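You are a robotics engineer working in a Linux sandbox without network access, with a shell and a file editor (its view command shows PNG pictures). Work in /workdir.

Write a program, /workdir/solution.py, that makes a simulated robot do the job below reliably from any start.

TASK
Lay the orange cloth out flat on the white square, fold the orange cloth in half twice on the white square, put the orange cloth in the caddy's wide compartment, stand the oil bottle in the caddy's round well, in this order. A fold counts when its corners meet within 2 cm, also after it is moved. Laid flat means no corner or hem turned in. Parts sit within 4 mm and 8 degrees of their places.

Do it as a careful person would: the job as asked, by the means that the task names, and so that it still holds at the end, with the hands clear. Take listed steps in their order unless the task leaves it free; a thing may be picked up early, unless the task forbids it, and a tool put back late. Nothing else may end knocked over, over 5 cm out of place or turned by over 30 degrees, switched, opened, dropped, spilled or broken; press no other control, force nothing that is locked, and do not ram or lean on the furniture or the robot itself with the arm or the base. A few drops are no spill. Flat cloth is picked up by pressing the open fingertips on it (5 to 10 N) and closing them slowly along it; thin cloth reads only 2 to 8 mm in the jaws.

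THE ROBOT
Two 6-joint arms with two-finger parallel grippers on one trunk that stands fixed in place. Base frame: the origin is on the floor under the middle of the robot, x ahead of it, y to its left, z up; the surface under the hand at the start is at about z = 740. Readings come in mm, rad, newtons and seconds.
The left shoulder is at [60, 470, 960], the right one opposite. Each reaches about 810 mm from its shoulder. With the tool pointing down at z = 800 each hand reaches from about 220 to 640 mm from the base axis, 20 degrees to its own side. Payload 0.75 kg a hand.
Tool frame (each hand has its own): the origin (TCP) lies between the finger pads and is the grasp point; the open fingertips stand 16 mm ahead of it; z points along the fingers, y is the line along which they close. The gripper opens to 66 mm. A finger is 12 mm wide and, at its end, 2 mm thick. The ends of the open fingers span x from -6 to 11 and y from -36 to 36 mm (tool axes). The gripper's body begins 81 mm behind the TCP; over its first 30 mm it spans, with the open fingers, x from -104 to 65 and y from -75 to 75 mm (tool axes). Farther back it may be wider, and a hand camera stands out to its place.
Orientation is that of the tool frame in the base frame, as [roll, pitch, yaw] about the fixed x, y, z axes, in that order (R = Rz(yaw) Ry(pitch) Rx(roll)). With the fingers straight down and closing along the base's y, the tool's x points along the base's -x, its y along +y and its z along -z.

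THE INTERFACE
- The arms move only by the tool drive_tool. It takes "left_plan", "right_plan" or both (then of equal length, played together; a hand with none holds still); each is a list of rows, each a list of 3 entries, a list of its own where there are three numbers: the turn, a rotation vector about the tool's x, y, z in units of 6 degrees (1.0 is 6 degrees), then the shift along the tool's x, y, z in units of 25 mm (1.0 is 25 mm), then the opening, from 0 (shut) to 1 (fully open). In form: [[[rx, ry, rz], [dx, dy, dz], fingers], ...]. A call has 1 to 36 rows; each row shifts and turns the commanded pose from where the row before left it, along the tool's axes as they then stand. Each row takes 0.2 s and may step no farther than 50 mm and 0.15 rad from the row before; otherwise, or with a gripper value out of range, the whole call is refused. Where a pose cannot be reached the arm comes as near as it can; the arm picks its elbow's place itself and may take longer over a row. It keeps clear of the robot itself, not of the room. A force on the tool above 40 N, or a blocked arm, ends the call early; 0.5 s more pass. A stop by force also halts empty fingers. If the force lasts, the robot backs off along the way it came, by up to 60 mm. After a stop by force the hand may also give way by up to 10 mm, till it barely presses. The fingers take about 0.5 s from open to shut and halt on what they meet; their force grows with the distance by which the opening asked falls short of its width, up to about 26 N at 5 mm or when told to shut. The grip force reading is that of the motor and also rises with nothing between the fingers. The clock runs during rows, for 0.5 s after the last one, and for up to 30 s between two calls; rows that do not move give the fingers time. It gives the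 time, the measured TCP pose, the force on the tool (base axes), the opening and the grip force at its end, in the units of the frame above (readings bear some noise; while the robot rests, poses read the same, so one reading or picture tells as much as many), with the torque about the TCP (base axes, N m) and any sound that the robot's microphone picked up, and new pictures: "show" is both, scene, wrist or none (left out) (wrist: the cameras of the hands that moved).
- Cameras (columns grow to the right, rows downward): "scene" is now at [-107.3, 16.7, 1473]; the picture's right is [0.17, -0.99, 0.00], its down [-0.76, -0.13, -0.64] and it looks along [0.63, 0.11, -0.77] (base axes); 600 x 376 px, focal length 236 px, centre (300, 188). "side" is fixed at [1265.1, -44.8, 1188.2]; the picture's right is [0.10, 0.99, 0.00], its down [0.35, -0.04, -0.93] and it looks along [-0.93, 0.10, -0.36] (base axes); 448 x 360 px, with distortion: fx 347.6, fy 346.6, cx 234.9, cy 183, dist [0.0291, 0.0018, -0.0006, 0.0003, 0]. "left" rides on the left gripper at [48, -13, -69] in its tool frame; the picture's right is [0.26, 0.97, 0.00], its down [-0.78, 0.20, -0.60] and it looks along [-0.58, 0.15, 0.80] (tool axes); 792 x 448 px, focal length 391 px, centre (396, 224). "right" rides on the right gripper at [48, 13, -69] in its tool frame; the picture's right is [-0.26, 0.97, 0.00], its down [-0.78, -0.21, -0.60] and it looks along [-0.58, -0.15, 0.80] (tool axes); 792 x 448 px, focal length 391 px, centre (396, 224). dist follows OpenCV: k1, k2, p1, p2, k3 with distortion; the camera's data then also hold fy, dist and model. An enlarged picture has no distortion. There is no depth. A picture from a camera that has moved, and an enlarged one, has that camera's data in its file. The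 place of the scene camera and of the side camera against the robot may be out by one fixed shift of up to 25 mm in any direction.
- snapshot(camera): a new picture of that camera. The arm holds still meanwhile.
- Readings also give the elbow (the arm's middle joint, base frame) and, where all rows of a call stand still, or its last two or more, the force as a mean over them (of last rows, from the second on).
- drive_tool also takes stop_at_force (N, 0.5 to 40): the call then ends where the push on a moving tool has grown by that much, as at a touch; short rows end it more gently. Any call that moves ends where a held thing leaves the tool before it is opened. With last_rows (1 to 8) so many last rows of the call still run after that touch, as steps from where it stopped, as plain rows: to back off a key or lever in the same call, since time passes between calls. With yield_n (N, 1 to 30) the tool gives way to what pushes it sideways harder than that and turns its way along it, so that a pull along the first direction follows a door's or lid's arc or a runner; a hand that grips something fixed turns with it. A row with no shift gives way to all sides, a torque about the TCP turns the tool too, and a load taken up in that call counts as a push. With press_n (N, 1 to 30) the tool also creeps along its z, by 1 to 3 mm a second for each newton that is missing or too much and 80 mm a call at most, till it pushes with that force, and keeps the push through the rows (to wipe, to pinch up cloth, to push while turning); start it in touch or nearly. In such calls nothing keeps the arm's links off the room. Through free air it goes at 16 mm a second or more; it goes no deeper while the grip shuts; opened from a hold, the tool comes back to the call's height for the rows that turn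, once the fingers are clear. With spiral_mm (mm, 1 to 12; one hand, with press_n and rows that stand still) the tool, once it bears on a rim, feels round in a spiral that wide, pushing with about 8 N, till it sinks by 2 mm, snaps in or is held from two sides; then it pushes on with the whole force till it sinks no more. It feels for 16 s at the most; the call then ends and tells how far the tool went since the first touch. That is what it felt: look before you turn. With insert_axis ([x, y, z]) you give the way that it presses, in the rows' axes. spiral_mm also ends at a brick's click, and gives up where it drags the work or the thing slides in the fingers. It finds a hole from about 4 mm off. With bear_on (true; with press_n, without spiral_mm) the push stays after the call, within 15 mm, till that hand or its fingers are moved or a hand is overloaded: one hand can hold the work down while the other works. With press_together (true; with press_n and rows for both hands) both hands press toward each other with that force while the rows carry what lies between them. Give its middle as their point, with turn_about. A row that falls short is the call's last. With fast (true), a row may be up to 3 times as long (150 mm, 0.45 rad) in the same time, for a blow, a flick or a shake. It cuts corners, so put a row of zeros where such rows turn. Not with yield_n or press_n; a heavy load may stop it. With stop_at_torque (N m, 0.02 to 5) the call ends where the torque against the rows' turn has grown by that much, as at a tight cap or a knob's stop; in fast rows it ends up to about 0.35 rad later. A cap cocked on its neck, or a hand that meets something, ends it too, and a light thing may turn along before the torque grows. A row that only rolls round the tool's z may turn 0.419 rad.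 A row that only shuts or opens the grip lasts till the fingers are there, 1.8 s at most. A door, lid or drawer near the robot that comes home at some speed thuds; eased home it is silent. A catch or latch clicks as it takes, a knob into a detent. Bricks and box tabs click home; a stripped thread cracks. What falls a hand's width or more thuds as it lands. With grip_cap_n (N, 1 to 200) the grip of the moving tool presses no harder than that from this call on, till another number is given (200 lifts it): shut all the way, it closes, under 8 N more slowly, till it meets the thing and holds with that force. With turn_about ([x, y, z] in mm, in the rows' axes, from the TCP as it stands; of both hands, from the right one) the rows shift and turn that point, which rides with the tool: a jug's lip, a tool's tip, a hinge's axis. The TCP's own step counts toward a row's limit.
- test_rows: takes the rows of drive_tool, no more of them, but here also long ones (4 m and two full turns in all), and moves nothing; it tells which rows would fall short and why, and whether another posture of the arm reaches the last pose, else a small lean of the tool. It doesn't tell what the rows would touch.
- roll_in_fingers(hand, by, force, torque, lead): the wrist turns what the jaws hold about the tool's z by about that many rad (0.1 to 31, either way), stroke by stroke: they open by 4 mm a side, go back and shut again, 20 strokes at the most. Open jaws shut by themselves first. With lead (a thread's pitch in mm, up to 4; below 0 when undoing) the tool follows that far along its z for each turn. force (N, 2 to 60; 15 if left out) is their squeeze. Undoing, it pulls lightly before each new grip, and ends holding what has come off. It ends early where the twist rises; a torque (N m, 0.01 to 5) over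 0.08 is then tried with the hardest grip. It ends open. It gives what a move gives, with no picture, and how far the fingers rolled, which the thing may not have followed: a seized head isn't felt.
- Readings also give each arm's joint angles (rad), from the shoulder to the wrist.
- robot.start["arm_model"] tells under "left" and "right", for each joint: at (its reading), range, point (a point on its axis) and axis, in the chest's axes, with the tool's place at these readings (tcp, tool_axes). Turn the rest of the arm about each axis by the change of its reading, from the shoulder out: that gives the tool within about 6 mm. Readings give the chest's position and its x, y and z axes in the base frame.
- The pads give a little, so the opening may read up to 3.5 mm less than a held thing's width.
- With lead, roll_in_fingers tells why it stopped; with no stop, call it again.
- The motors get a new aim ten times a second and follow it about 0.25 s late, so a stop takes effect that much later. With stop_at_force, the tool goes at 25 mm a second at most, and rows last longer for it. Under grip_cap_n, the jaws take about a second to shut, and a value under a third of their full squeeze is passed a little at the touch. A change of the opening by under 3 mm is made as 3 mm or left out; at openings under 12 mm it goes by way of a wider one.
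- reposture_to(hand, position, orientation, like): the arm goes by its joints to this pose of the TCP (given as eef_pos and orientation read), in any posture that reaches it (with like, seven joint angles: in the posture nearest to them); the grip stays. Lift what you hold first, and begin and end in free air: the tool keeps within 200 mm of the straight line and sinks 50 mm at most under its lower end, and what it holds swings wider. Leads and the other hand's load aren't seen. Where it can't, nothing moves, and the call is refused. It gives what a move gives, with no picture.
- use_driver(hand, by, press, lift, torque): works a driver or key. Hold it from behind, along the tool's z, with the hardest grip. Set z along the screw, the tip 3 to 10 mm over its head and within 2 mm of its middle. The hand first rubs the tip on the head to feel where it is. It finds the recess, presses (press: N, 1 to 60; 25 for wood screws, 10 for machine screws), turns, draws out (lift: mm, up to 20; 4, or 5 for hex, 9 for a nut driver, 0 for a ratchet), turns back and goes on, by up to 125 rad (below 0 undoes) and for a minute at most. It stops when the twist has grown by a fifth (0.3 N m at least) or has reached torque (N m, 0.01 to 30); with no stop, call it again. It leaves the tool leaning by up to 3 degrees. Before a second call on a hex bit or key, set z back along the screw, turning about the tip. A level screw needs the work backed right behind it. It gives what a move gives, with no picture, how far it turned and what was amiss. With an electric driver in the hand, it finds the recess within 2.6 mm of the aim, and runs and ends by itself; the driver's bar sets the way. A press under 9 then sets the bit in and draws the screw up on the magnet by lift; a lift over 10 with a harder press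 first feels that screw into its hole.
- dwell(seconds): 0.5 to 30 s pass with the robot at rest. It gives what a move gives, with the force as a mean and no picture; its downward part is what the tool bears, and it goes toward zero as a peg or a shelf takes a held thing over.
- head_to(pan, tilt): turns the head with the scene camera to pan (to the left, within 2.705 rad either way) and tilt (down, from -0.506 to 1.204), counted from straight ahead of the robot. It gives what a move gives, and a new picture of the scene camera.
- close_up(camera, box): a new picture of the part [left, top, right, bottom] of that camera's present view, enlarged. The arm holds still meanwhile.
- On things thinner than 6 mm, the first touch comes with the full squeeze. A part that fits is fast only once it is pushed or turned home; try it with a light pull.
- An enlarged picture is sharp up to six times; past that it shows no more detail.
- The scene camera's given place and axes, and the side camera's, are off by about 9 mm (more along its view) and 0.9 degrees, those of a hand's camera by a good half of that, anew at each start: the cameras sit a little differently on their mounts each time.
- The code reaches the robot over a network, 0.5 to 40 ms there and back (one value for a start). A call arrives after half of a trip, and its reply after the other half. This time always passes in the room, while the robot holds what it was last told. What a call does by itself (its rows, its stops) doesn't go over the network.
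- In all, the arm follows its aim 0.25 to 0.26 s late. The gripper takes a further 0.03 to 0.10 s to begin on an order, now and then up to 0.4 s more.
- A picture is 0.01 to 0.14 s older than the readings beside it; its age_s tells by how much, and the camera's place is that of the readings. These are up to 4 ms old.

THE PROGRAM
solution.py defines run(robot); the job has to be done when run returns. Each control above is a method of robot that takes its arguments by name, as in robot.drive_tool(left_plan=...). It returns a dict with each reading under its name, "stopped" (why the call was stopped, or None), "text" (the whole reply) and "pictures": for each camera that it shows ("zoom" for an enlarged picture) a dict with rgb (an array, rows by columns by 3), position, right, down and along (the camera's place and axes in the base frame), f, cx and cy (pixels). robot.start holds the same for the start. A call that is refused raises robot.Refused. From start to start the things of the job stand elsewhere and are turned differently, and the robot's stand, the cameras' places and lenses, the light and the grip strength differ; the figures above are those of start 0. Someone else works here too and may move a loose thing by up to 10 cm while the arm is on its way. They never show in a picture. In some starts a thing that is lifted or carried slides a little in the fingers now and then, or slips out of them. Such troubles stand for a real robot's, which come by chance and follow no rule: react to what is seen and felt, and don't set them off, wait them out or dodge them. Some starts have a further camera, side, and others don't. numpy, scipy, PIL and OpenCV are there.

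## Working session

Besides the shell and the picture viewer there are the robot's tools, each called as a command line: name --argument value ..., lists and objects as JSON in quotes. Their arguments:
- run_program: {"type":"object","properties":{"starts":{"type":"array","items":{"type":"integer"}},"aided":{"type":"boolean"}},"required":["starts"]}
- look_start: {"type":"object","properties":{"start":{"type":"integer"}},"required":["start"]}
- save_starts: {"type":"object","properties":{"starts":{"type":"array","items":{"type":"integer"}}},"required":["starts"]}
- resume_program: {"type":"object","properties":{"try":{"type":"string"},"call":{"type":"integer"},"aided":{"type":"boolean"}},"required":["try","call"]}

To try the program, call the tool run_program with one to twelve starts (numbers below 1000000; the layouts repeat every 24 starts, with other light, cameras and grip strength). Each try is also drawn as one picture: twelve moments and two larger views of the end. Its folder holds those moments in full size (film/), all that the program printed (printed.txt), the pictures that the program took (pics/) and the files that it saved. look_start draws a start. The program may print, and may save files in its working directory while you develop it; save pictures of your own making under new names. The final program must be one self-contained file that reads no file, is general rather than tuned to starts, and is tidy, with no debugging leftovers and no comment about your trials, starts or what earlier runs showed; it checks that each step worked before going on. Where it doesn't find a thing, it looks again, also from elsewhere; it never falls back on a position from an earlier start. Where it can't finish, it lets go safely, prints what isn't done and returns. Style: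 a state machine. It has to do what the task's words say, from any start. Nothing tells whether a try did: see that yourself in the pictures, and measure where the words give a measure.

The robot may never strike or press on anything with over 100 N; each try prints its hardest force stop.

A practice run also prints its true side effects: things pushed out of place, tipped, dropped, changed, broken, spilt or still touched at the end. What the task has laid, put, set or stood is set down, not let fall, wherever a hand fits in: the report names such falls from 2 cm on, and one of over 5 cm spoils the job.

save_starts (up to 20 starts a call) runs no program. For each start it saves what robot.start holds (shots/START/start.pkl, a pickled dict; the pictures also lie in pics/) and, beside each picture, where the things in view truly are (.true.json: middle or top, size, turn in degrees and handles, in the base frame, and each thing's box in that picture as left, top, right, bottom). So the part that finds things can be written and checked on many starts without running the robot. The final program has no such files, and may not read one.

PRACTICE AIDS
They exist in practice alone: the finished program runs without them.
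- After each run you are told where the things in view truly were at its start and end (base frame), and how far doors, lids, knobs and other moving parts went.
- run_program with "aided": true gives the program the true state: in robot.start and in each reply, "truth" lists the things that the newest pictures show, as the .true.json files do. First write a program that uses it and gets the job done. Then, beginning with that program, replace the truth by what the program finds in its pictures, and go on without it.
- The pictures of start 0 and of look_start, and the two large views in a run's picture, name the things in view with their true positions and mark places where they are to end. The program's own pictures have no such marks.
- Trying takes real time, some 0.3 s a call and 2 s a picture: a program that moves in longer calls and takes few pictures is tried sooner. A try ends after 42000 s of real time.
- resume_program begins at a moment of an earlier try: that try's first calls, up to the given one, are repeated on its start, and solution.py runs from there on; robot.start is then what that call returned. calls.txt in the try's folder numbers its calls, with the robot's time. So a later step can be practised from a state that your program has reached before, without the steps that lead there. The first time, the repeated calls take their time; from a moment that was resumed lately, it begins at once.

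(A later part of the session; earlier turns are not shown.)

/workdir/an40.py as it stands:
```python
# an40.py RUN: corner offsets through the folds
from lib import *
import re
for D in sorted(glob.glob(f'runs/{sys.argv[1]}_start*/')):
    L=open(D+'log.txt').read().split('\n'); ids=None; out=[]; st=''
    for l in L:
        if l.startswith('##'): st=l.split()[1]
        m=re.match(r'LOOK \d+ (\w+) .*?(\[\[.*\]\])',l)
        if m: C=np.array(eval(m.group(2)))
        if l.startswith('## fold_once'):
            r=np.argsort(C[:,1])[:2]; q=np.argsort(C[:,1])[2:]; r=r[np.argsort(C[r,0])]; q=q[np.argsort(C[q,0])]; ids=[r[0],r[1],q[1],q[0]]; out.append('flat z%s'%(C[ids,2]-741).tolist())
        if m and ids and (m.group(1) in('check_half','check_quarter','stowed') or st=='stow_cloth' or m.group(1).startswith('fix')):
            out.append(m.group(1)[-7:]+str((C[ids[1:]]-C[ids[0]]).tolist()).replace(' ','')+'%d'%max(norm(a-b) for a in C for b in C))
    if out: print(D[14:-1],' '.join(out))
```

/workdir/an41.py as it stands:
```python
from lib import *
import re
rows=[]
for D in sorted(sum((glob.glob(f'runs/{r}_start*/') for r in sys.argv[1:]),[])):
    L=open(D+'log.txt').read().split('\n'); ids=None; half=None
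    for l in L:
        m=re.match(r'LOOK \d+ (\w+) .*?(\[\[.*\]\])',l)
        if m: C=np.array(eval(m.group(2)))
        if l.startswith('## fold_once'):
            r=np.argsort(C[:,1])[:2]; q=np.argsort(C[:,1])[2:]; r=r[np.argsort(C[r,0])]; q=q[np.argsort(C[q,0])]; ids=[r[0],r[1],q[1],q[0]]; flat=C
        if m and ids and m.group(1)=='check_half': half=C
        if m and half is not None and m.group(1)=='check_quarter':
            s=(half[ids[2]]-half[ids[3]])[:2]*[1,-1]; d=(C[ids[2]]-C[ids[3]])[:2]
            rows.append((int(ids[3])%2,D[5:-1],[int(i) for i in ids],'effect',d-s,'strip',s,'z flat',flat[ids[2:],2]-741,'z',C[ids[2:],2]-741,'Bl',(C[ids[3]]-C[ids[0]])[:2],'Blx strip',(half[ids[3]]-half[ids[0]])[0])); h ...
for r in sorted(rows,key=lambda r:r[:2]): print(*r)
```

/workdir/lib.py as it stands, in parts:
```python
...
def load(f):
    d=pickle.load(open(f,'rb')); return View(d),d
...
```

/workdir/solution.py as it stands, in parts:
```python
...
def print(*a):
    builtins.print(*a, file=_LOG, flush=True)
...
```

```bash
cd /workdir; cat src/x1.py | head -150; cat lib.py; cat zs.sh mont.py
```

```text
def look(J, tag, zooms=()):
    J.tag = tag; J.park(wide=False); J.see_cloth(); sh = Sheet(J.cloth); C = TC(J)
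    near = [C[np.argmin(np.linalg.norm(C[:, :2] - c, axis=1))] for c in sh.corners]
    print('CORNERS', tag, [(int(norm(t[:2] - c)), int(t[2] - 741)) for t, c in zip(near, sh.corners)])
    for k in zooms: J.zoom(tag + '_z%d' % k, sh.corners[k], (90, 130))
    return sh
def bis(sh, k): return unit(unit(sh.corners[(k + 1) % 4] - sh.corners[k]) + unit(sh.corners[k - 1] - sh.corners[k]))
def iron(J, sh, ks, depth=56.):
    A, H = J.arms, J.handler; ps = []
    for hand, k in ks.items():
        b = bis(sh, k); ps.append(Pinch(hand, sh.corners[k] + (depth - 14) * b, b, 14., True))
    A.move({p.hand: [(p.touch() + 70 * UP, p.axes, 14.), (p.touch() + 30 * UP,), (p.touch() + 12 * UP,)] for p in ps})
    H.press_on({p.hand: p.touch() for p in ps}, 3.5)
    A.play({p.hand: [(A.aim(p.hand)[0] - raised(p.line, 0) * (w - 14) / 2, p.axes, w) for w in np.linspace(14, 66, 10)[1:].tolist() + [66]] for p in ps})
    A.move({p.hand: [(A.aim(p.hand)[0] + 50 * UP,)] for p in ps}, speed=110)
def updown(J, ps, h=60):
    A, H = J.arms, J.handler
    H.pinch(ps); t = {p.hand: A.pose(p.hand)[0] for p in ps}
    A.move({p.hand: [(t[p.hand] + raised(20 * unit(J.cloth.middle - p.middle), h),)] for p in ps}); J.hang()
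    A.move({p.hand: [(t[p.hand] + raised(-5 * unit(J.cloth.middle - p.middle), 6),)] for p in ps}, speed=120)
    H.let_go([p.hand for p in ps])

def stance_for(hand, P, yaw, partner):
    return attitude(*level_attitude(hand, raised(P, TABLE), yaw, partner))
def pin(J, hand, P, partner, depth=7.):
    A, H = J.arms, J.handler; ax = stance_for(hand, P, radial(hand, P), partner); s = raised(P, touch_height(ax))
    A.move({hand: [(s + 70 * UP, ax, 14.), (s + 30 * UP,), (s + 12 * UP,)]}); H.press_on({hand: s}, depth)
def up(J, hands): J.arms.move({h: [(J.arms.aim(h)[0] + 50 * UP,)] for h in hands}, speed=110)
def stroke(J, hand, a, b, partner, depth=3., wait=0, speed=35):
    A, H = J.arms, J.handler; ax = stance_for(hand, max(a, b, key=lambda p: norm(p - SHOULDER[hand][:2])), bearing(b - a) + np.pi / 2, partner); s = raised(a, touch_height(ax))
    A.move({hand: [(s + 70 * UP, ax, 0.), (s + 30 * UP,), (s + 12 * UP,)]}); H.press_on({hand: s}, depth)
    A.move({hand: [(A.aim(hand)[0] + raised(b - a, 0),)]}, speed=speed)
    if wait: A.last = J.robot.dwell(seconds=wait)
def side_view(J, tag, P, r=120):
    cam = J.robot.start['pictures'].get('side') if J.robot.start.get('pictures') else None
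    cam = cam or J.robot.snapshot(camera='side')['pictures']['side']
    uv = proj(cam, P); k = cam['f'] * r / ((np.asarray(P) - cam['position']) @ cam['along'])
    rep = J.robot.close_up(camera='side', box=[int(uv[0] - k), int(uv[1] - .66 * k), int(uv[0] + k), int(uv[1] + .66 * k)])
    J.n += 1; cv2.imwrite(f'a{J.n:02d}_{tag}_z.jpg', rep['pictures']['zoom']['rgb'][..., ::-1])
def rolled(p, angle):
    """lower the outer finger"""
    p.axes = spin(raised(turned(p.line, np.pi / 2), 0) * -angle) @ p.axes
def finish_fold2(J, side=1):
    A, H = J.arms, J.handler
    t = {h: A.aim(h)[0] for h in HANDS}
    A.move({h: [(raised(t[h], TABLE + 40),)] for h in HANDS}); side_view(J, 'lifted', A.pose('left')[0], 90)
    end = np.array([max(J.square[0] - 165, 350.0), J.square[1] + np.clip(20 - J.square[1], -90, 90)])
    span = norm(A.pose("left")[0] - A.pose("right")[0])
    H.lay(end + [side * 210, 0], end, 130.0, span + 2, ease=0.0, keep_tilts=True)
    H.let_go(HANDS, sweep=(-side * 22.0, 0.0))
    J.tag = 'check_quarter'; J.park(wide=False); J.see_cloth(); J.zoom('quarter_z', Sheet(J.cloth).middle, (200, 230))
def strip(J):
    J.tag = 'check_half'; J.park(wide=False); J.see_cloth(); sh = Sheet(J.cloth)
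    near, far = (sh.corners[[0, 3]].mean(0), sh.corners[[1, 2]].mean(0)); along = unit(far - near)
    return sh, near, far, along, turned(along, np.pi / 2)
def pleat2(J, opening=44., depth=(4.5, 4.5), inset=11., rows=6, tilt=None, **opt):
    A, H = J.arms, J.handler
    sh, near, far, along, across = strip(J)
    near, far = near + 7 * along, far - inset * along; yaw = bearing(along)
    tilt = tilt if tilt is not None else next(t for t in np.arange(0.0, 0.6, 0.01) if extension('left', raised(far + 6 * along, TABLE), attitude(yaw, t)) < WRIST_REACH - 1)
    ps = [Pinch('left', far - opening / 2 * across, across, opening, True, stance=(yaw, tilt)), Pinch('right', near - opening / 2 * across, across, opening, True, stance=(yaw + .2, .7))]
    A.move({p.hand: [(p.touch() + [0, SIDE[p.hand] * 130, 80], p.axes, p.opening), (p.touch() + 40 * UP,), (p.touch() + 12 * UP,)] for p in ps})
    spots = {p.hand: p.touch() for p in ps}
    for p, d in zip(ps, depth): H.held[p.hand] = p
    push = {p.hand: d * raised(-0.5 * heading(radial(p.hand, p.middle)), -1.0) for p, d in zip(ps, depth)}
    A.move({h: [(s + UP,), (s + push[h],)] for h, s in spots.items()}, speed=60)
    side_view(J, 'pressed', A.pose('left')[0], 60)
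    A.play({p.hand: [(A.aim(p.hand)[0] - .4 * UP * (k % 2), p.axes, w) for k, w in enumerate((*np.linspace(opening, 13., rows)[1:], 0., 0.), 1)] for p in ps}, **opt)
    side_view(J, 'shut', A.pose('left')[0], 60)
def fan(J, heights=(75., 40., 35.), views=True, opening=32., speed=110):
    A, H = J.arms, J.handler
    sh = strip(J)[0]; C = sh.corners; o = C[3]; v = unit(C[0] - o); u = turned(v, np.pi / 2); half = norm(C[0] - o) / 2
    b = unit(u + v); p = Pinch('left', o - 2 * b, b, opening); H.pinch([p])
    t = A.pose('left')[0][:2]; M = o + half * v
    def at(phi, h, share=1.):
        n = np.sin(phi) * u + np.cos(phi) * v; q = t + 2 * share * n * ((M - t) @ n)
        return raised(q, TABLE + h), attitude(p.yaw - 2 * (np.pi / 4 - phi))
    q = np.pi / 4
    A.move({'left': [at(q, 35., .15), at(q, heights[0], .5), at(q, heights[1])]}, speed=speed)
    if views: side_view(J, 'diag', raised(sh.middle, 760), 190)
    for a, b2 in ((1., .66), (.66, .33), (.33, 0.)):
        A.move({'left': [at(q * s, np.interp(s, [0, .15, .7, 1], [14., heights[2], heights[2], heights[1]])) for s in np.linspace(a, b2, 4)[1:]]}, speed=speed)
        if views: side_view(J, 'fan%.1f' % b2, raised(sh.middle, 760), 190)
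    H.let_go(['left'])
    J.tag = 'check_quarter'; J.park(wide=False); J.see_cloth(); J.zoom('quarter_z', Sheet(J.cloth).middle, (200, 230))
def fold1_keep(J, inset=11., opening=38.):
    A, H = J.arms, J.handler
    J.tag = 'flat'; J.park(wide=False); J.see_cloth(); corners = Sheet(J.cloth).corners; ps = []
    for hand, near, far in (("left", 3, 2), ("right", 0, 1)):
        middle = (corners[near] + corners[far]) / 2
        ps.append(Pinch.along_hem(hand, middle, corners[far] - corners[near], J.cloth.middle - middle, inset, opening, True))
    p = ps[0]
    if p.yaw < 0: p.yaw += np.pi; p.tilt = -p.tilt; p.axes = attitude(p.yaw, p.tilt); p.sign = -p.sign
    H.pinch(ps)
    end = np.array([max(J.square[0] - 174, 345.0), J.square[1] + np.clip(45 - J.square[1], -28, 28)])
    span = norm(A.pose("left")[0] - A.pose("right")[0])
    H.lay(end + [230, 0], end, 132.0, span + 2, ease=4.0)
    target = A.pose('right')[0][:2]
    H.let_go(['right'], sweep=(-22.0, 0.0)); J.park(['right'], wide=False)
    print('TARGET', target, 'CALL', J.robot.calls)
    return target
def fan2(J, target, heights=(75., 40., 35., 12.), views=True, speed=110, over=0.):
    A, H = J.arms, J.handler
    t = A.pose('left')[0][:2]; v = unit(target - t); u = turned(v, np.pi / 2); M = (t + target) / 2 - 17 * u
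    yaw = bearing(A.aim('left')[1][:2, 1]) - np.pi / 2; yaw = wrapped(yaw)
    q = np.pi / 4
    def at(phi, h, share=1.):
        n = np.sin(phi) * u + np.cos(phi) * v; P = t + 2 * share * n * ((M - t) @ n)
        return raised(P, TABLE + h), attitude(yaw - share * (np.pi - 2 * phi))
    A.move({'left': [at(q, 35., .15), at(q, heights[0], .5), at(q, heights[1])]}, speed=speed)
    if views: side_view(J, 'diag', raised(M + 80 * u, 760), 190)
    for a, b2 in ((1., .5), (.5, 0.)):
        A.move({'left': [at(q * s, np.interp(s, [0, .15, .7, 1], [heights[3], heights[2], heights[2], heights[1]])) for s in np.linspace(a, b2, 5)[1:]]}, speed=speed)
        if views: side_view(J, 'fan%.1f' % b2, raised(M + 80 * u, 760), 190)
    H.let_go(['left'], sweep=-22 * u, floor=TABLE + 4)
    J.tag = 'check_quarter'; J.step_aside(); J.see_cloth(); J.zoom('quarter_z', Sheet(J.cloth).middle, (200, 230)); print('CALL', J.robot.calls)
def carry(J, opening=40., height=75., roll=.18, views=True):
    A, H = J.arms, J.handler
    J.step_aside(); J.see_caddy(); J.tag = 'pre'; J.see_cloth(); sh = Sheet(J.cloth); C = sh.corners
    mid = (C[2] + C[3]) / 2; inward = unit(sh.middle - mid)
    p = Pinch('left', mid - 6 * inward, inward, opening); rolled(p, roll)
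    H.pinch([p]); t = A.aim('left')[0]
    M = J.well - WELL_TO_COMPARTMENT * heading(J.caddy_yaw); way = heading(J.caddy_yaw + np.pi / 2); ax = attitude(J.caddy_yaw)
    A.move({'left': [(raised(t[:2] - 25 * inward, TABLE + 40), ax), (raised(M - 190 * way, TABLE + height),)]}, speed=110)
    if views: side_view(J, 'c1', raised(M - 220 * way, 770), 190)
    A.move({'left': [(raised(M - 40 * way, TABLE + height),)]}, speed=110)
    if views: side_view(J, 'c2', raised(M - 80 * way, 770), 190)
    A.move({'left': [(raised(M + 25 * way, TABLE + 45),), (raised(M + 55 * way, TABLE + 18),)]}, speed=110)
    if views: side_view(J, 'c3', raised(M, 770), 190)
    H.let_go(['left'], sweep=18 * way, floor=CADDY_FLOOR)
    J.step_aside(); J.look_caddy()
def press_flap(J, hand, C, b, partner, wait=0., end=7., start=27., h0=10.):
    A, H = J.arms, J.handler
    ax = stance_for(hand, C, bearing(b) + np.pi / 2, partner); z = touch_height(ax)
    A.move({hand: [(raised(C + start * b, z + 70), ax, 0.), (raised(C + start * b, z + 25),)]})
    s = raised(C + start * b, z + h0 - 7); aim = H.hover({hand: s})[hand]; d = aim - s
    A.move({hand: [(raised(C + (end + 3) * b, z + 5) + d,)]}, speed=30)
    H.press_on({hand: raised(C + end * b, z) + d})
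    if wait: A.last = J.robot.dwell(seconds=wait)
    side_view(J, 'pressed', raised(C, 745), 50)
    A.move({hand: [(A.aim(hand)[0] + 50 * UP,)]}, speed=110)
import pickle,glob,sys
exec(open('/workdir/src/base.py').read()+open('/workdir/src/vision.py').read()+open('/workdir/src/cloth.py').read()+open('/workdir/src/things.py').read())
np.set_printoptions(precision=1,suppress=True,linewidth=200)
def load(f):
    d=pickle.load(open(f,'rb')); return View(d),d
def rect(v,c,size,z,k=2.0):
    g=np.stack(np.meshgrid(np.arange(size[0]/2,-size[0]/2,-1/k),np.arange(size[1]/2,-size[1]/2,-1/k),indexing='ij'),-1)+c
    p=v.project(raised(g,z)).astype(np.float32)
    return cv2.remap(v.rgb,p[...,0],p[...,1],cv2.INTER_LINEAR).astype(np.uint8)[...,::-1].copy()
def sheet(ims,c,out='/workdir/pics/m.png'):
    h=max(i.shape[0] for i in ims); w=max(i.shape[1] for i in ims)
    W=np.zeros((h*((len(ims)+c-1)//c),w*c,3),np.uint8)
    for k,i in enumerate(ims): W[k//c*h:k//c*h+i.shape[0],k%c*w:k%c*w+i.shape[1]]=i
    cv2.imwrite(out,W)
def tru(d,name):
    return next((t for t in d['truth'] or [] if name in t['name']),None)
#!/bin/sh
cd /workdir; python3 - "$@" <<'P'
from lib import *
import os
ims=[]; W=int(os.environ.get('W',450))
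for r in sys.argv[1:]:
  for f in sorted(glob.glob(f'runs/{r}*/a*{os.environ.get("P","_z")}*.jpg')):
    i=cv2.imread(f); q=min(W/i.shape[1],.66*W/i.shape[0]); i=cv2.resize(i,None,fx=q,fy=q,interpolation=cv2.INTER_AREA); cv2.putText(i,f[5:8]+f[14:].replace('/',' ')[:-4],(2,12),0,.45,(255,0,0),1); ims.append(i)
sheet(ims,min(len(ims),1800//W))
P
import sys,glob
from PIL import Image,ImageDraw
def mont(files,out,cols=3,w=600,h=None):
    ims=[Image.open(f).convert('RGB') for f in files]
    ims=[i.resize((w,int(i.height*w/i.width))) for i in ims]
    h=max(i.height for i in ims)
    W=Image.new('RGB',(w*cols,h*((len(ims)+cols-1)//cols)))
    for k,(i,f) in enumerate(zip(ims,files)):
        ImageDraw.Draw(i).text((3,3),'/'.join(f.split('/')[-3:]),fill=(255,255,0))
        W.paste(i,((k%cols)*w,(k//cols)*h))
    W.save(out)
if __name__=='__main__':
    mont(sys.argv[3:],'/workdir/pics/m.png',int(sys.argv[1]),int(sys.argv[2]))
```

```bash
cd /workdir; python3 an41.py 028 033; grep -h "REL\|STRIP\|FANNED" runs/030_start0/log.txt; grep -h "^## \(fold\|check\|take_spine\)" runs/033_start27/log.txt runs/033_start37/log.txt; ls runs/030_start0
```

```text
0 028_start12 [1, 2, 3, 0] effect [-17  -9] strip [1 0] z flat [0 9] z [22 19] Bl [23  3] Blx strip 9
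0 028_start6 [1, 0, 3, 2] effect [-5 -2] strip [  1 -11] z flat [0 8] z [11 11] Bl [36 32] Blx strip 26
0 028_start8 [3, 2, 1, 0] effect [-20 -18] strip [5 6] z flat [0 0] z [9 9] Bl [9 0] Blx strip -2
0 033_start26 [1, 0, 3, 2] effect [ 0 70] strip [-24  -9] z flat [0 0] z [2 5] Bl [-1 -2] Blx strip 3
0 033_start27 [1, 0, 3, 2] effect [-16 -14] strip [5 2] z flat [0 0] z [7 9] Bl [10  7] Blx strip -4
0 033_start29 [1, 0, 3, 2] effect [-8 -8] strip [5 6] z flat [0 3] z [1 3] Bl [26 13] Blx strip 17
0 033_start32 [1, 0, 3, 2] effect [-16 -17] strip [ 1 10] z flat [8 7] z [ 1 14] Bl [ 0 -1] Blx strip -4
0 033_start39 [3, 0, 1, 2] effect [-2 -3] strip [27 27] z flat [11  2] z [ 2 12] Bl [-14  -8] Blx strip -29
1 028_start14 [0, 3, 2, 1] effect [-11 -11] strip [ 17 -15] z flat [0 0] z [0 6] Bl [-13  11] Blx strip -14
1 028_start16 [0, 1, 2, 3] effect [-13 -23] strip [3 2] z flat [10  9] z [ 0 16] Bl [-1  2] Blx strip 2
1 028_start7 [2, 3, 0, 1] effect [-23  -5] strip [ 28 -30] z flat [ 4 10] z [ 0 22] Bl [-14  13] Blx strip -24
1 033_start24 [2, 1, 0, 3] effect [ -7 -10] strip [ 3 -5] z flat [0 0] z [15 13] Bl [15 17] Blx strip 17
1 033_start25 [0, 1, 2, 3] effect [-11 -20] strip [3 3] z flat [0 7] z [10 16] Bl [15 15] Blx strip 13
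1 033_start28 [2, 3, 0, 1] effect [-11 -23] strip [9 3] z flat [6 4] z [11 21] Bl [ 3 18] Blx strip -6
1 033_start34 [2, 1, 0, 3] effect [-19 -15] strip [ 15 -16] z flat [0 8] z [ 5 17] Bl [ 2 11] Blx strip -12
1 033_start37 [0, 3, 2, 1] effect [-17 -23] strip [ 6 -7] z flat [1 6] z [ 1 15] Bl [ 2 12] Blx strip -2
STRIP 14 [343.55912374259003, -74.73338232613344] 10.910326875188305
REL strip {'Tr': [3, 0, 11], 'Tl': [4, 294, 8], 'Bl': [4, 297, 0]} max 297
REL peel {'Tr': [3, 0, 11], 'Tl': [9, 273, 15], 'Bl': [6, 292, 8]} max 292
REL c3 {'Tr': [3, 0, 11], 'Tl': [58, 162, 0], 'Bl': [61, 175, 5]} max 185
REL c6 {'Tr': [3, 0, 11], 'Tl': [32, 41, 0], 'Bl': [42, 52, 7]} max 67
REL c8 {'Tr': [2, -1, 7], 'Tl': [-8, -10, 0], 'Bl': [4, -5, 13]} max 18
FANNED 31
REL free {'Tr': [2, -1, 8], 'Tl': [-8, -11, 0], 'Bl': [1, -6, 13]} max 16
REL over {'Tr': [2, -1, 8], 'Tl': [-8, -11, 0], 'Bl': [1, -6, 13]} max 16
REL push1 {'Tr': [2, -1, 8], 'Tl': [-8, -11, 0], 'Bl': [0, -6, 13]} max 16
REL push2 {'Tr': [2, -2, 8], 'Tl': [-9, -11, 0], 'Bl': [0, -7, 13]} max 16
REL after {'Tr': [2, -2, 8], 'Tl': [-9, -11, 0], 'Bl': [0, -7, 13]} max 16
## fold_once 138.3 call 90
## fold_twice 155.2 call 101
## check_quarter 167.3 call 106
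## take_spine 171.6 call 110
## check_stowed 186.5 call 118
## check_bottle 214.8 call 135
## fold_once 225.4 call 146
## fold_twice 242.9 call 157
## check_quarter 255.1 call 162
## take_spine 259.4 call 166
## check_stowed 275.1 call 174
## check_bottle 303.3 call 191
a01_survey.jpg
a02_hang.jpg
a03_check_half.jpg
a04_strip_z.jpg
a05_peel_z.jpg
a06_c3_z.jpg
a07_c6_z.jpg
a08_c8_z.jpg
a09_free_z.jpg
a10_check_quarter.jpg
a11_quarter_z.jpg
a12_over_z.jpg
a13_push1_z.jpg
a14_push2_z.jpg
a15_after_z.jpg
a16_check_quarter.jpg
a17_quarter_z.jpg
calls.txt
film
film.png
log.txt
pics
printed.txt
solution.py
v01_survey.pkl
v02_hang.pkl
v03_check_half.pkl
v10_check_quarter.pkl
v11_quarter_z.pkl
v16_check_quarter.pkl
v17_quarter_z.pkl
```

```bash
cd /workdir; python3 mont.py 3 600 runs/030_start0/a0[4-9]*_z.jpg runs/030_start0/a11*_z.jpg runs/033_start27/a*quarter_z.jpg runs/033_start37/a*quarter_z.jpg
```

```text
(no output)
```

View /workdir/pics/m.png

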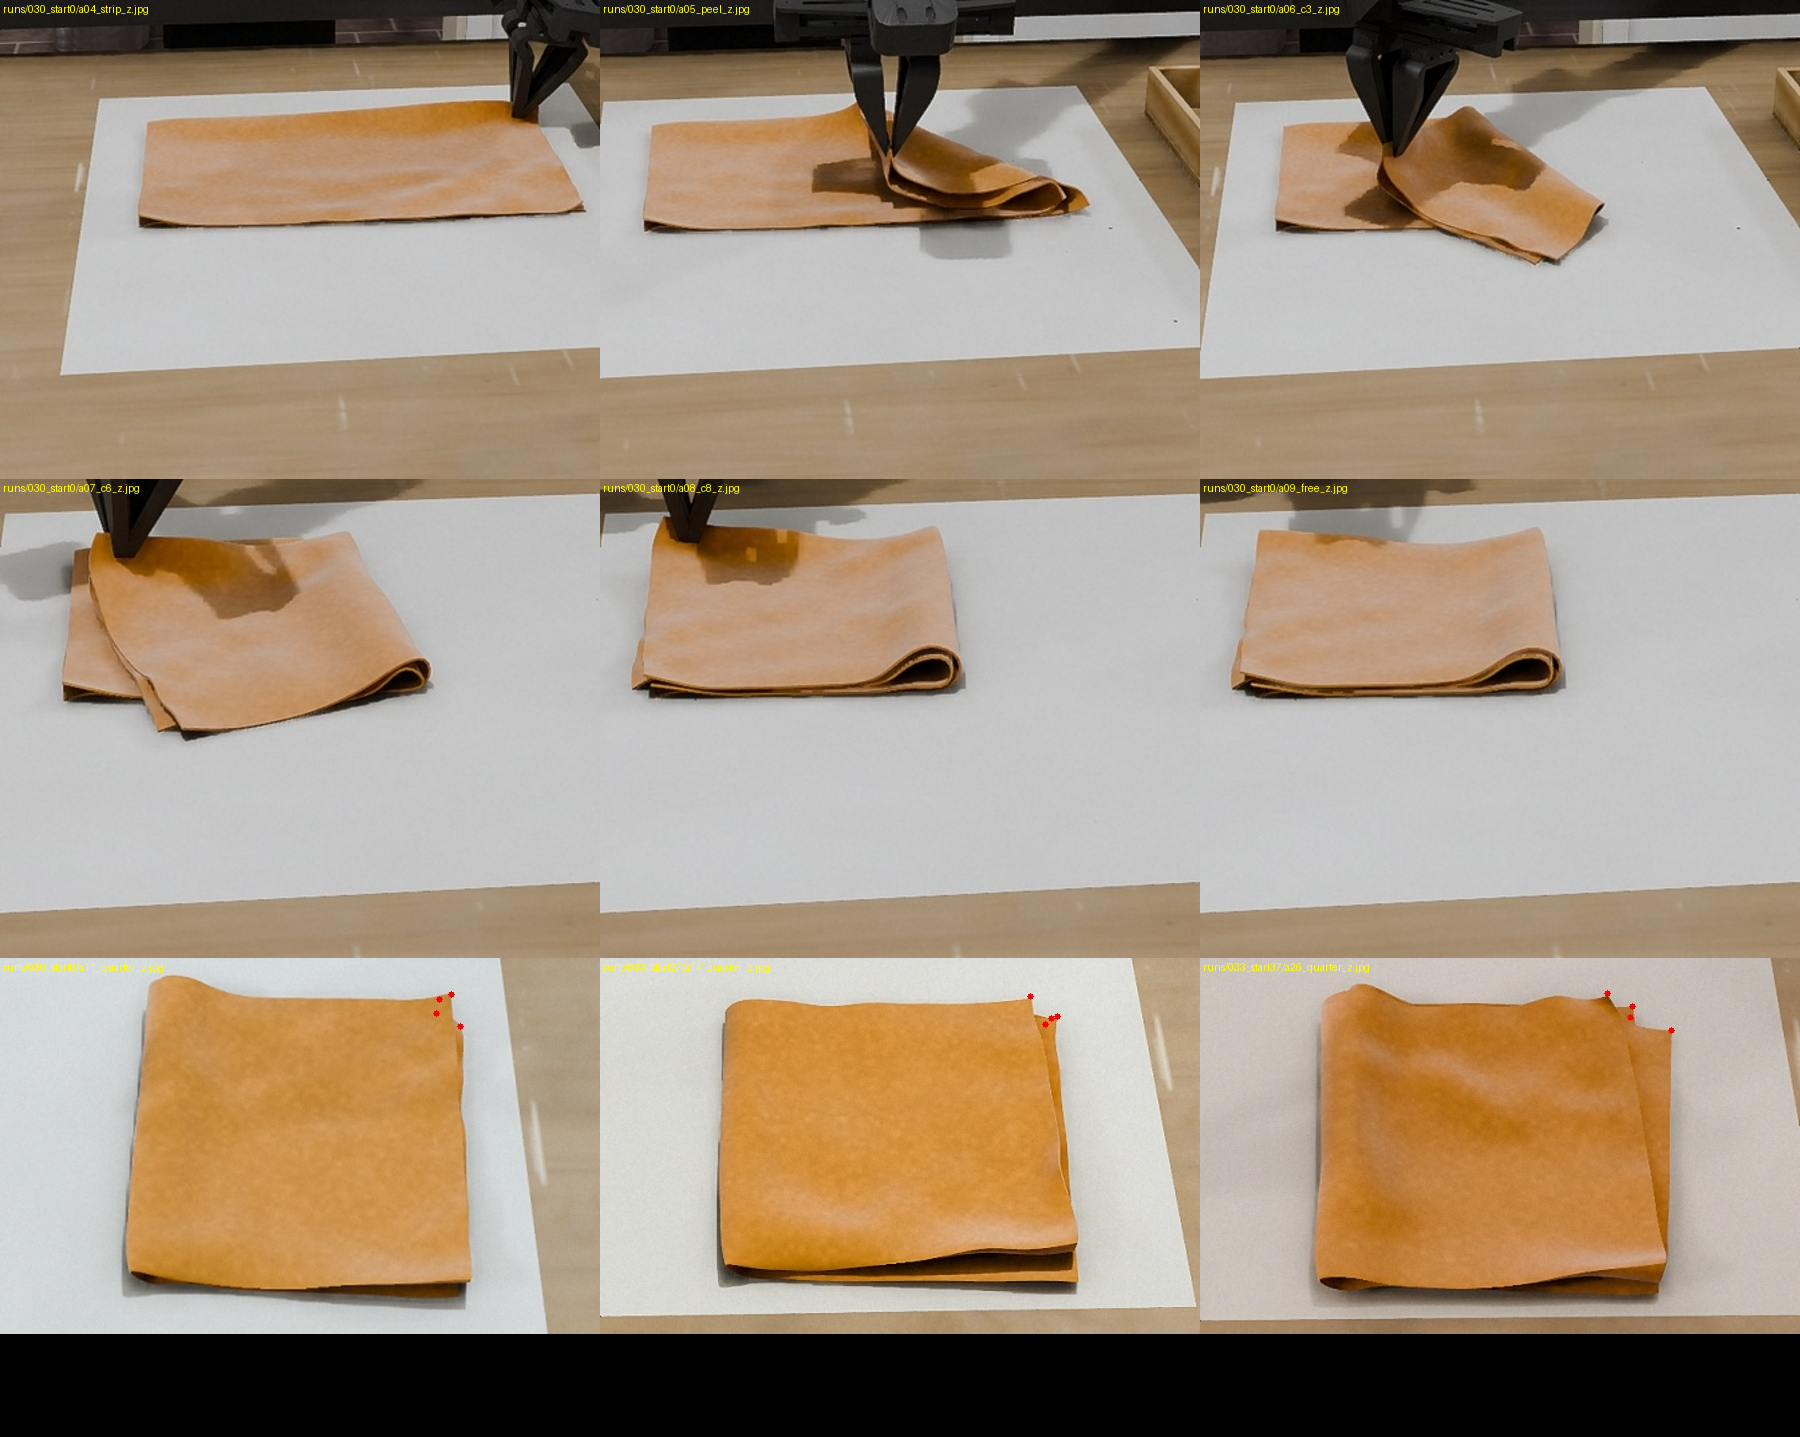

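```bash
cd /workdir; for s in 24 25 26 27 28 29 32 34 37 39; do echo $s $(ls runs/033_start$s/pics | grep -c side) $(grep -h "^## fold_once\|^## fold_twice" runs/033_start$s/log.txt | tr '\n' ' ') $(grep -m1 STATE runs/033_start$s/log.txt | cut -c1-60); done; python3 an40.py 033 | head -70; tail -12 runs/033_start27/calls.txt | cut -c1-200; sed -n 88,107p runs/033_start27/calls.txt | cut -c1-150
```

```text
24 2 ## fold_once 250.8 call 156 ## fold_twice 268.7 call 167 STATE {'square': [454.3475094852342, 63.810497404291546], 'd
25 2 ## fold_once 198.0 call 127 ## fold_twice 214.9 call 138 STATE {'square': [494.51322884516674, 10.428788941980844], '
26 2 ## fold_once 216.1 call 137 ## fold_twice 233.1 call 148 STATE {'square': [545.9872286780769, 61.38542789950117], 'dS
27 2 ## fold_once 138.3 call 90 ## fold_twice 155.2 call 101 STATE {'square': [502.80705639557954, 2.386935897933146], 'd
28 2 ## fold_once 190.4 call 122 ## fold_twice 207.9 call 133 STATE {'square': [451.63452863874596, 7.359130504009152], 'd
29 2 ## fold_once 233.0 call 145 ## fold_twice 250.3 call 156 STATE {'square': [494.632511756095, 110.07162830453002], 'dS
32 2 ## fold_once 308.1 call 197 ## fold_twice 325.6 call 208 STATE {'square': [402.3093825257692, 8.159003021467253], 'dS
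34 2 ## fold_once 337.5 call 205 ## fold_twice 354.0 call 215 STATE {'square': [600.7740274872582, 10.331799383774205], 'd
37 2 ## fold_once 225.4 call 146 ## fold_twice 242.9 call 157 STATE {'square': [549.6590196174468, 7.969671762406816], 'dS
39 2 ## fold_once 202.6 call 127 ## fold_twice 219.6 call 137 STATE {'square': [404.2964144272076, 8.195820328861853], 'dS
24 flat z[4, 3, 0, 0] ck_half[[-2,8,3],[20,298,3],[17,293,1]]298 quarter[[-4,3,2],[11,2,15],[15,17,13]]26
25 flat z[8, 7, 0, 7] ck_half[[0,1,12],[16,310,5],[13,313,0]]313 quarter[[2,-5,1],[7,-2,10],[15,15,16]]28 hang[[2,-4,1],[8,0,9],[16,17,15]]28 stowed[[3,-2,1],[8,2,9],[17,22,16]]32
26 flat z[3, 0, 0, 0] ck_half[[7,13,2],[-21,323,0],[3,314,1]]323 quarter[[5,11,1],[-25,59,2],[-1,-2,5]]65 hang[[6,11,1],[-26,59,2],[1,4,4]]64 stowed[[6,16,1],[-28,63,2],[1,7,4]]68
27 flat z[7, 0, 0, 0] ck_half[[4,-2,1],[1,311,0],[-4,313,0]]315 quarter[[3,-3,1],[-1,-5,7],[10,7,9]]16 hang[[3,-2,1],[-1,-4,6],[12,13,6]]21 stowed[[3,0,1],[-1,-1,8],[19,20,3]]29
28 flat z[7, 14, 6, 4] ck_half[[-5,4,17],[3,312,6],[-6,315,1]]315 quarter[[-1,-1,9],[1,-2,11],[3,18,21]]27 hang[[-1,0,9],[1,-1,12],[4,19,21]]28 stowed[[-3,2,11],[-1,0,13],[7,24,23]]33
29 flat z[8, 0, 0, 3] ck_half[[-6,-2,0],[22,306,1],[17,312,0]]314 quarter[[-7,-3,0],[23,11,1],[26,13,3]]36 hang[[-7,-3,0],[23,15,1],[26,20,2]]40 stowed[[-4,-2,1],[29,23,0],[30,25,2]]43
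32 flat z[0, 0, 8, 7] ck_half[[1,-5,1],[-3,302,9],[-4,312,0]]317 quarter[[1,-5,2],[-15,-8,1],[0,-1,14]]21 hang[[1,-5,2],[-15,-9,1],[3,3,12]]24 stowed[[1,-1,2],[-15,0,3],[8,12,12]]27
34 flat z[10, 0, 0, 8] ck_half[[4,6,0],[3,300,0],[-12,284,0]]300 quarter[[4,3,0],[-2,-20,5],[2,11,17]]33 hang[[4,4,0],[-2,-10,10],[2,25,18]]36 stowed[[3,3,0],[-2,-5,14],[2,29,18]]34
37 flat z[0, 0, 1, 6] ck_half[[6,0,1],[4,296,13],[-2,289,0]]296 quarter[[5,-1,2],[-9,-18,1],[2,12,15]]34 hang[[5,-1,2],[-7,-8,9],[3,23,14]]32 stowed[[5,4,1],[-5,-2,10],[0,27,16]]31
39 flat z[7, 0, 11, 2] ck_half[[3,-18,0],[-2,267,15],[-29,294,3]]313 quarter[[1,-19,0],[11,16,2],[-14,-8,12]]36 hang[[2,-19,0],[11,16,1],[-12,1,12]]36 stowed[[1,-20,1],[12,20,0],[-10,7,12]]41
44 flat z[7, 0, 0, 10]
126 198.4 s drive_tool
127 201.4 s drive_tool
128 201.4 s close_up
129 205.6 s drive_tool
130 206.7 s drive_tool
131 208.1 s drive_tool
132 210.2 s drive_tool
133 211.5 s drive_tool
134 213.2 s drive_tool
135 214.8 s drive_tool
136 217.3 s drive_tool
137 217.3 s close_up
88 138.3 s drive_tool
89 138.3 s close_up
90 138.4 s close_up
91 142.2 s drive_tool
92 143.0 s drive_tool
93 143.8 s drive_tool
94 144.5 s drive_tool
95 145.6 s drive_tool
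96 147.6 s drive_tool
97 148.5 s drive_tool
98 150.7 s drive_tool
99 150.7 s close_up
100 153.0 s drive_tool
101 155.2 s drive_tool
102 158.6 s drive_tool
103 158.6 s close_up
104 158.7 s close_up
105 165.1 s drive_tool
106 167.3 s drive_tool
107 171.6 s drive_tool
```

```bash
cd /workdir; for r in 029 030 031 032 034 035; do for d in runs/${r}_*; do echo $d $(stat -c %y $d/solution.py | cut -c12-19) $(stat -c %y $d/log.txt | cut -c12-19) $(grep -o "real [0-9]*" $d/log.txt | tail -1) $(wc -l < $d/calls.txt) $(head -c 200 $d/printed.txt | head -2 | tr '\n' ' '); done; done; cat /tmp/v.py; cat runs/033_start27/printed.txt | head -20; python3 - <<'E'
import pickle,glob
d=pickle.load(open(sorted(glob.glob('/workdir/runs/033_start27/v*quarter_z.pkl'))[0],'rb')); print(d['truth'])
E
```

```text
runs/029_start0 04:35:40 04:43:35 real 472 114
runs/030_start0 04:50:08 04:57:54 real 464 145
runs/031_start0 05:04:33 05:05:31 real 56 106 RES open 54 inset 11 | l off-5 at-4.4 drawn[ 26. -19.] got-11.4 dz-13.0 sum264 w2.5 | r off+5 at+7.1 drawn[ 9. -20.] got+12.5 dz+15.5 sum287 w2.3
runs/032_start0 05:06:24 05:07:34 real 69 105 RES open 54 inset 11 | l off+5 at+4.5 drawn[ 24. -23.] got+1.6 dz+2.0 sum262 w3.6 | r off-5 at-5.2 drawn[ 24. -32.] got-3.5 dz-3.5 sum260 w2.7
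runs/034_start0 05:56:29 06:00:45 real 255 145 REL start [[2, -1, 8], [-8, -11, 0], [1, -6, 13]] max 16 base [479. -93. 741.] REL dragdown [[3, -1, 6], [-7, -11, 0], [-1, -5, 15]] max 17 base [479. -93. 741.]
runs/035_start0 06:02:14 06:05:32 real 196 138 REL start [[4, 0, 11], [31, 292, 8], [31, 295, 0]] max 296 base [ 450. -113. 741.] REL shut [[4, -1, 11], [25, 244, 8], [26, 247, 0]] max 249 base [451. -90. 741.]
OPEN=62.; SHARE=.45; PUSH=11.
{'name': 'orange cloth', 'centre': [401.0, -56.0, 744.0], 'corners': [[320.0, -129.0, 746.0], [468.0, -135.0, 742.0], [476.0, 20.0, 742.0], [328.0, 23.0, 752.0]], 'top_z': 759.0, 'own_corners': [[468.0, -135.0, 742.0], [465.0, -132.0, 741.0], [475.0, -125.0, 750.0], [464.0, -137.0, 748.0]], 'lies_open': 0.27}
```

```bash
cd /workdir; sed -n '/^## fold_once/,/^## take_spine/p' runs/033_start37/log.txt | cut -c1-230; sed -n 150,163p runs/033_start37/calls.txt
```

```text
## fold_once 225.4 call 146
  PINCH [('l', [521.0, 140.0], 'yaw 1.56 tilt -0.00 askew 0.00 op 40', 137), ('r', [519.0, -131.0], 'yaw 1.56 tilt 0.00 askew 0.00 op 40', 137)]
  pinch<logged_pinch       t=229.4 | l [521.1 145.4 756.2] lag[-0.1  2.6  3.7] F[ 3 -1  3] w38.7 | r [ 517.6 -129.6  757.2] lag[-1.1 -1.4  4.7] F[1 1 2] w39.4
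  hover<shut_on            t=230.1 | l [521.3 144.9 750.1] lag[0.2 2.1 2.6] F[ 2 -2  2] w38.7 | r [ 517.4 -130.4  750.7] lag[-1.4 -2.3  3.2] F[-6 -4  3] w39.4
  hover<shut_on            t=231.0 | l [522.1 144.3 747.2] lag[ 1.   3.2 -0.3] F[ 2 -1  2] w38.7 | r [ 520.5 -128.1  751.2] lag[ 0.6 -1.8  3.7] F[-14 -12   2] w39.4
  hover<shut_on            t=231.7 | l [520.6 142.4 747. ] lag[ 0.2  2.5 -0.5] F[-6  5  1] w38.7 | r [ 517.  -130.2  747.9] lag[-1.5 -3.8  0.4] F[18 13 -5] w39.4
  press_on<shut_on         t=232.8 | l [522.4 141.2 740.3] lag[ 1.6  1.1 -0.2] F[11 -8 11] w38.7 | r [ 519.  -128.6  740.6] lag[-0.9 -3.8  0.1] F[ 7  4 10] w39.4
  shut_on<pinch            t=234.8 | l [521.1 140.5 740.6] lag[0.3 0.3 1.5] F[-12  10  14] w4.8 | r [ 517.2 -127.2  740.3] lag[-2.6 -2.4  0.9] F[-3 -2 10] w3.5
  lay<fold_once            t=236.2 | l [519.7 140.1 779.3] lag[-1.4  1.6 -5.7] F[ 0 -1 -6] w2.6 | r [ 516.7 -128.1  785.2] lag[-0.5 -3.   0.2] F[ 3  2 -6] w2.9
  lay<fold_once            t=238.3 | l [612.3 177.7 906.2] lag[-1.4 -0.7 -0.8] F[ 25 -12   1] w2.6 | r [611.2 -92.9 906.6] lag[-2.4 -1.6 -0.4] F[16 10 -1] w2.9
LOOK 23 hang None [[618, -102, 764], [596, 180, 769], [620, 193, 767], [622, -102, 769]] (0.08, 923.0) real 1136
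   hand->corners {'left': [316, 138, 140, 313], 'right': [143, 304, 316, 138]}
  put_down<lay             t=240.7 | l [386.3 176.3 747.3] lag[ 2.7 -2.  -0.5] F[ 9 -7 -5] w2.6 | r [385.8 -94.9 749.4] lag[ 2.1 -3.6  1.6] F[ 9  9 -5] w2.9
## fold_twice 242.9 call 157
LOOK 24 check_half area 0.48 [[525, -107, 741], [523, 182, 741], [529, 189, 754], [531, -107, 742]] (0.5, 763.0) real 1193
   sheet sides [152.5 283.4 141.4 289.9] fill 0.990 gaps [ -1.1   4.3 -15.3   6.8] cuts [ 1.2  1.4  0.5 10.8] wav [ 0.7  0.6 15.9  3.6] yaw -0.01 mid [-90.3  25.6]
   SPREAD check_half [6, 15, 289, 289, 296, 296]
REL check_half {'Tr': [6, 0, 1], 'Tl': [4, 296, 13], 'Bl': [-2, 289, 0]} max 296
  fan<fold_twice           t=253.0 | l [ 382.2 -100.4  752. ] lag[-1.6 -0.4 -0. ] F[-9 16  3] w2.2
## check_quarter 255.1 call 162
LOOK 25 check_quarter area 0.27 [[522, -110, 741], [524, -98, 756], [513, -128, 742], [527, -111, 743]] (0.27, 761.0) real 1273
   sheet sides [167.3 164.7 161.8 146.5] fill 0.997 gaps [ 4.6 17.9  4.1  2.9] cuts [ 5.  14.4  7.3  5. ] wav [0.6 7.8 1.3 0.6] yaw -0.04 mid [-95.7 -53.6]
   SPREAD check_quarter [5, 18, 19, 20, 22, 34]
REL check_quarter {'Tr': [5, -1, 2], 'Tl': [-9, -18, 1], 'Bl': [2, 12, 15]} max 34
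LOOK 26 quarter_z None [[522, -110, 741], [524, -98, 756], [513, -128, 742], [527, -111, 743]] (0.27, 761.0) real 1274
## take_spine 259.4 call 166
150 231.7 s drive_tool
151 232.8 s drive_tool
152 234.8 s drive_tool
153 236.2 s drive_tool
154 238.3 s drive_tool
155 238.4 s close_up
156 240.7 s drive_tool
157 242.9 s drive_tool
158 246.1 s drive_tool
159 246.1 s close_up
160 246.2 s close_up
161 253.0 s drive_tool
162 255.1 s drive_tool
163 259.4 s drive_tool
```

```bash
cd /workdir; sed -n '1,/^## fold_once/p' runs/033_start27/log.txt | grep "^##\|^LOOK\|sheet" | cut -c1-200; for s in 24 25 26 28 29 32 34 37 39 44; do echo == $s; grep -A14 "^## \(smooth\|uncurl\)" runs/033_start$s/log.txt | python3 -c "
import sys,re
for l in sys.stdin:
    if l.startswith('## smooth') or l.startswith('## uncurl'): print(l.split()[1][:6],end=' ')
    m=re.match(r'LOOK \d+ survey .*?(\[\[.*\]\])',l)
    if m:
        C=sorted(eval(m.group(1))); C=sorted(C[:2],key=lambda c:c[1])+sorted(C[2:],key=lambda c:c[1]); print([c[2]-741 for c in C],end=' | ')
print()"; done
```

```text
## find_square 1.5 call 2
## survey 16.6 call 14
LOOK 1 survey area 0.24 [[589, -368, 741], [554, -260, 742], [608, -356, 768], [467, -448, 741]] (0.19, 799.0) real 58
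## take_tip 20.3 call 17
LOOK 2 take_tip area 0.25 [[589, -368, 741], [554, -260, 742], [608, -356, 768], [467, -448, 741]] (0.19, 799.0) real 65
LOOK 3 hang None [[383, 214, 924], [327, 169, 1184], [314, 177, 888], [323, 187, 774]] (0.13, 1191.0) real 142
## take_tail 38.8 call 27
LOOK 4 take_tail area 0.48 [[516, -225, 741], [449, -360, 753], [426, -155, 741], [337, 4, 741]] (0.49, 783.0) real 177
LOOK 5 hang None [[291, -32, 805], [273, -207, 1013], [272, 19, 830], [268, 157, 986]] (0.28, 1030.0) real 264
## take_apex 55.4 call 37
LOOK 6 take_apex area 0.56 [[421, -29, 751], [609, -204, 746], [408, 24, 743], [586, 143, 744]] (0.49, 770.0) real 315
## lay_open 64.1 call 43
LOOK 7 hang None [[700, -114, 786], [688, -131, 1060], [674, 155, 1073], [692, 185, 810]] (0.13, 1076.0) real 382
## survey 74.0 call 48
LOOK 8 survey area 1.01 [[596, -123, 741], [312, -133, 748], [282, 159, 741], [565, 189, 741]] (0.98, 753.0) real 426
   sheet sides [294.9 316.6 286.  310.1] fill 0.998 gaps [10.8  1.7  1.8  4.2] cuts [11.8  3.7  0.2  1.3] wav [0.4 1.8 1.2 2.8] yaw 0.09 mid [-65.8  10.7]
## smooth_corners 78.0 call 51
## survey 94.8 call 59
LOOK 9 survey area 1.00 [[592, -120, 741], [306, -138, 753], [276, 161, 741], [564, 185, 741]] (0.96, 753.0) real 503
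   sheet sides [283.2 306.9 287.3 304.9] fill 0.992 gaps [ 3.7  0.7  2.8 -0.9] cuts [10.   4.7  0.5  2.3] wav [3.2 2.6 1.3 3. ] yaw 0.09 mid [-65.4  10.9]
## smooth_corners 96.8 call 62
## survey 105.3 call 66
LOOK 10 survey area 1.00 [[592, -120, 741], [304, -138, 752], [276, 161, 741], [564, 185, 741]] (0.96, 752.0) real 543
   sheet sides [282.2 306.9 287.9 304.6] fill 0.992 gaps [ 1.9  1.   2.7 -0.7] cuts [9.1 4.9 1.2 1.6] wav [3.3 2.2 1.3 3.9] yaw 0.09 mid [-65.   11.2]
## uncurl_corners 109.2 call 69
## survey 118.0 call 73
LOOK 11 survey area 1.01 [[592, -120, 741], [302, -142, 748], [278, 161, 741], [564, 185, 741]] (0.97, 749.0) real 590
   sheet sides [287.1 307.  292.2 313.1] fill 0.993 gaps [4.5 0.3 3.4 5.7] cuts [6.  4.1 1.3 2.5] wav [1.3 2.3 1.  3.3] yaw 0.09 mid [-66.9  10.6]
## tug 122.7 call 76
## survey 129.8 call 80
LOOK 12 survey area 1.02 [[617, -139, 741], [323, -140, 748], [324, 170, 741], [617, 162, 741]] (0.98, 755.0) real 628
   sheet sides [293.5 301.7 292.  317.9] fill 0.997 gaps [4.9 2.3 1.1 4.9] cuts [6.2 4.9 1.3 1.4] wav [ 1.2 10.6  1.2  2.4] yaw -0.01 mid [-30.9   3. ]
## tug 131.7 call 83
## survey 136.6 call 87
LOOK 13 survey area 1.02 [[617, -143, 741], [323, -140, 748], [328, 170, 741], [621, 161, 741]] (0.99, 751.0) real 651
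   sheet sides [294.6 305.5 292.3 317.7] fill 0.996 gaps [5.6 2.4 1.7 4.7] cuts [6.1 4.7 1.4 1.6] wav [0.8 7.8 1.2 2.8] yaw -0.02 mid [-29.   2.]
## fold_once 138.3 call 90
== 24
smooth [4, 6, 2, 0] | uncurl [4, 0, 3, 0] | 
== 25
smooth [19, 8, 0, 0] | smooth [10, 12, 7, 0] | uncurl [9, 6, 7, 0] | [8, 7, 7, 0] | 
== 26
smooth [11, 0, 0, 0] | smooth [11, 0, 0, 0] | smooth [9, 14, 0, 11] | smooth [9, 14, 0, 11] | smooth [10, 0, 0, 0] | uncurl [2, 0, 0, 0] | [3, 0, 0, 0] | 
== 28
smooth [0, 0, 0, 0] | smooth [0, 0, 0, 0] | smooth [4, 11, 15, 7] | uncurl [3, 2, 15, 7] | [7, 4, 14, 6] | 
== 29
smooth [12, 2, 0, 0] | uncurl [8, 3, 0, 0] | [9, 3, 0, 0] | 
== 32
smooth [5, 0, 11, 0] | smooth [5, 0, 11, 0] | smooth [4, 0, 12, 0] | smooth [4, 0, 12, 0] | smooth [5, 0, 11, 0] | smooth [5, 0, 11, 0] | smooth [0, 9, 0, 8] | uncurl [0, 7, 0, 8] | 
== 34
smooth [13, 0, 0, 0] | smooth [13, 0, 0, 0] | smooth [15, 7, 0, 8] | smooth [15, 7, 0, 8] | smooth [8, 2, 0, 2] | smooth [8, 2, 0, 2] | smooth [16, 10, 4, 2] | smooth [16, 10, 4, 2] | smooth [10, 8, 0, 0] | uncurl [10, 8, 0, 0] | [10, 8, 0, 0] | 
== 37
smooth [14, 1, 11, 1] | uncurl [9, 0, 11, 0] | [9, 1, 12, 0] | smooth [11, 1, 12, 0] | [11, 0, 12, 0] | smooth [0, 7, 0, 1] | uncurl [0, 5, 0, 1] | [0, 6, 0, 1] | 
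== 39
smooth [1, 0, 0, 0] | smooth [1, 0, 0, 0] | smooth [11, 3, 0, 11] | uncurl [7, 2, 0, 11] | 
== 44
smooth [7, 2, 0, 0] | uncurl [6, 2, 0, 0] | [6, 1, 0, 0] | smooth [6, 1, 0, 0] | smooth [12, 16, 0, 1] | smooth [12, 16, 0, 1] | smooth [7, 10, 0, 0] | uncurl [7, 10, 0, 0] | [7, 10, 0, 0] | 
```

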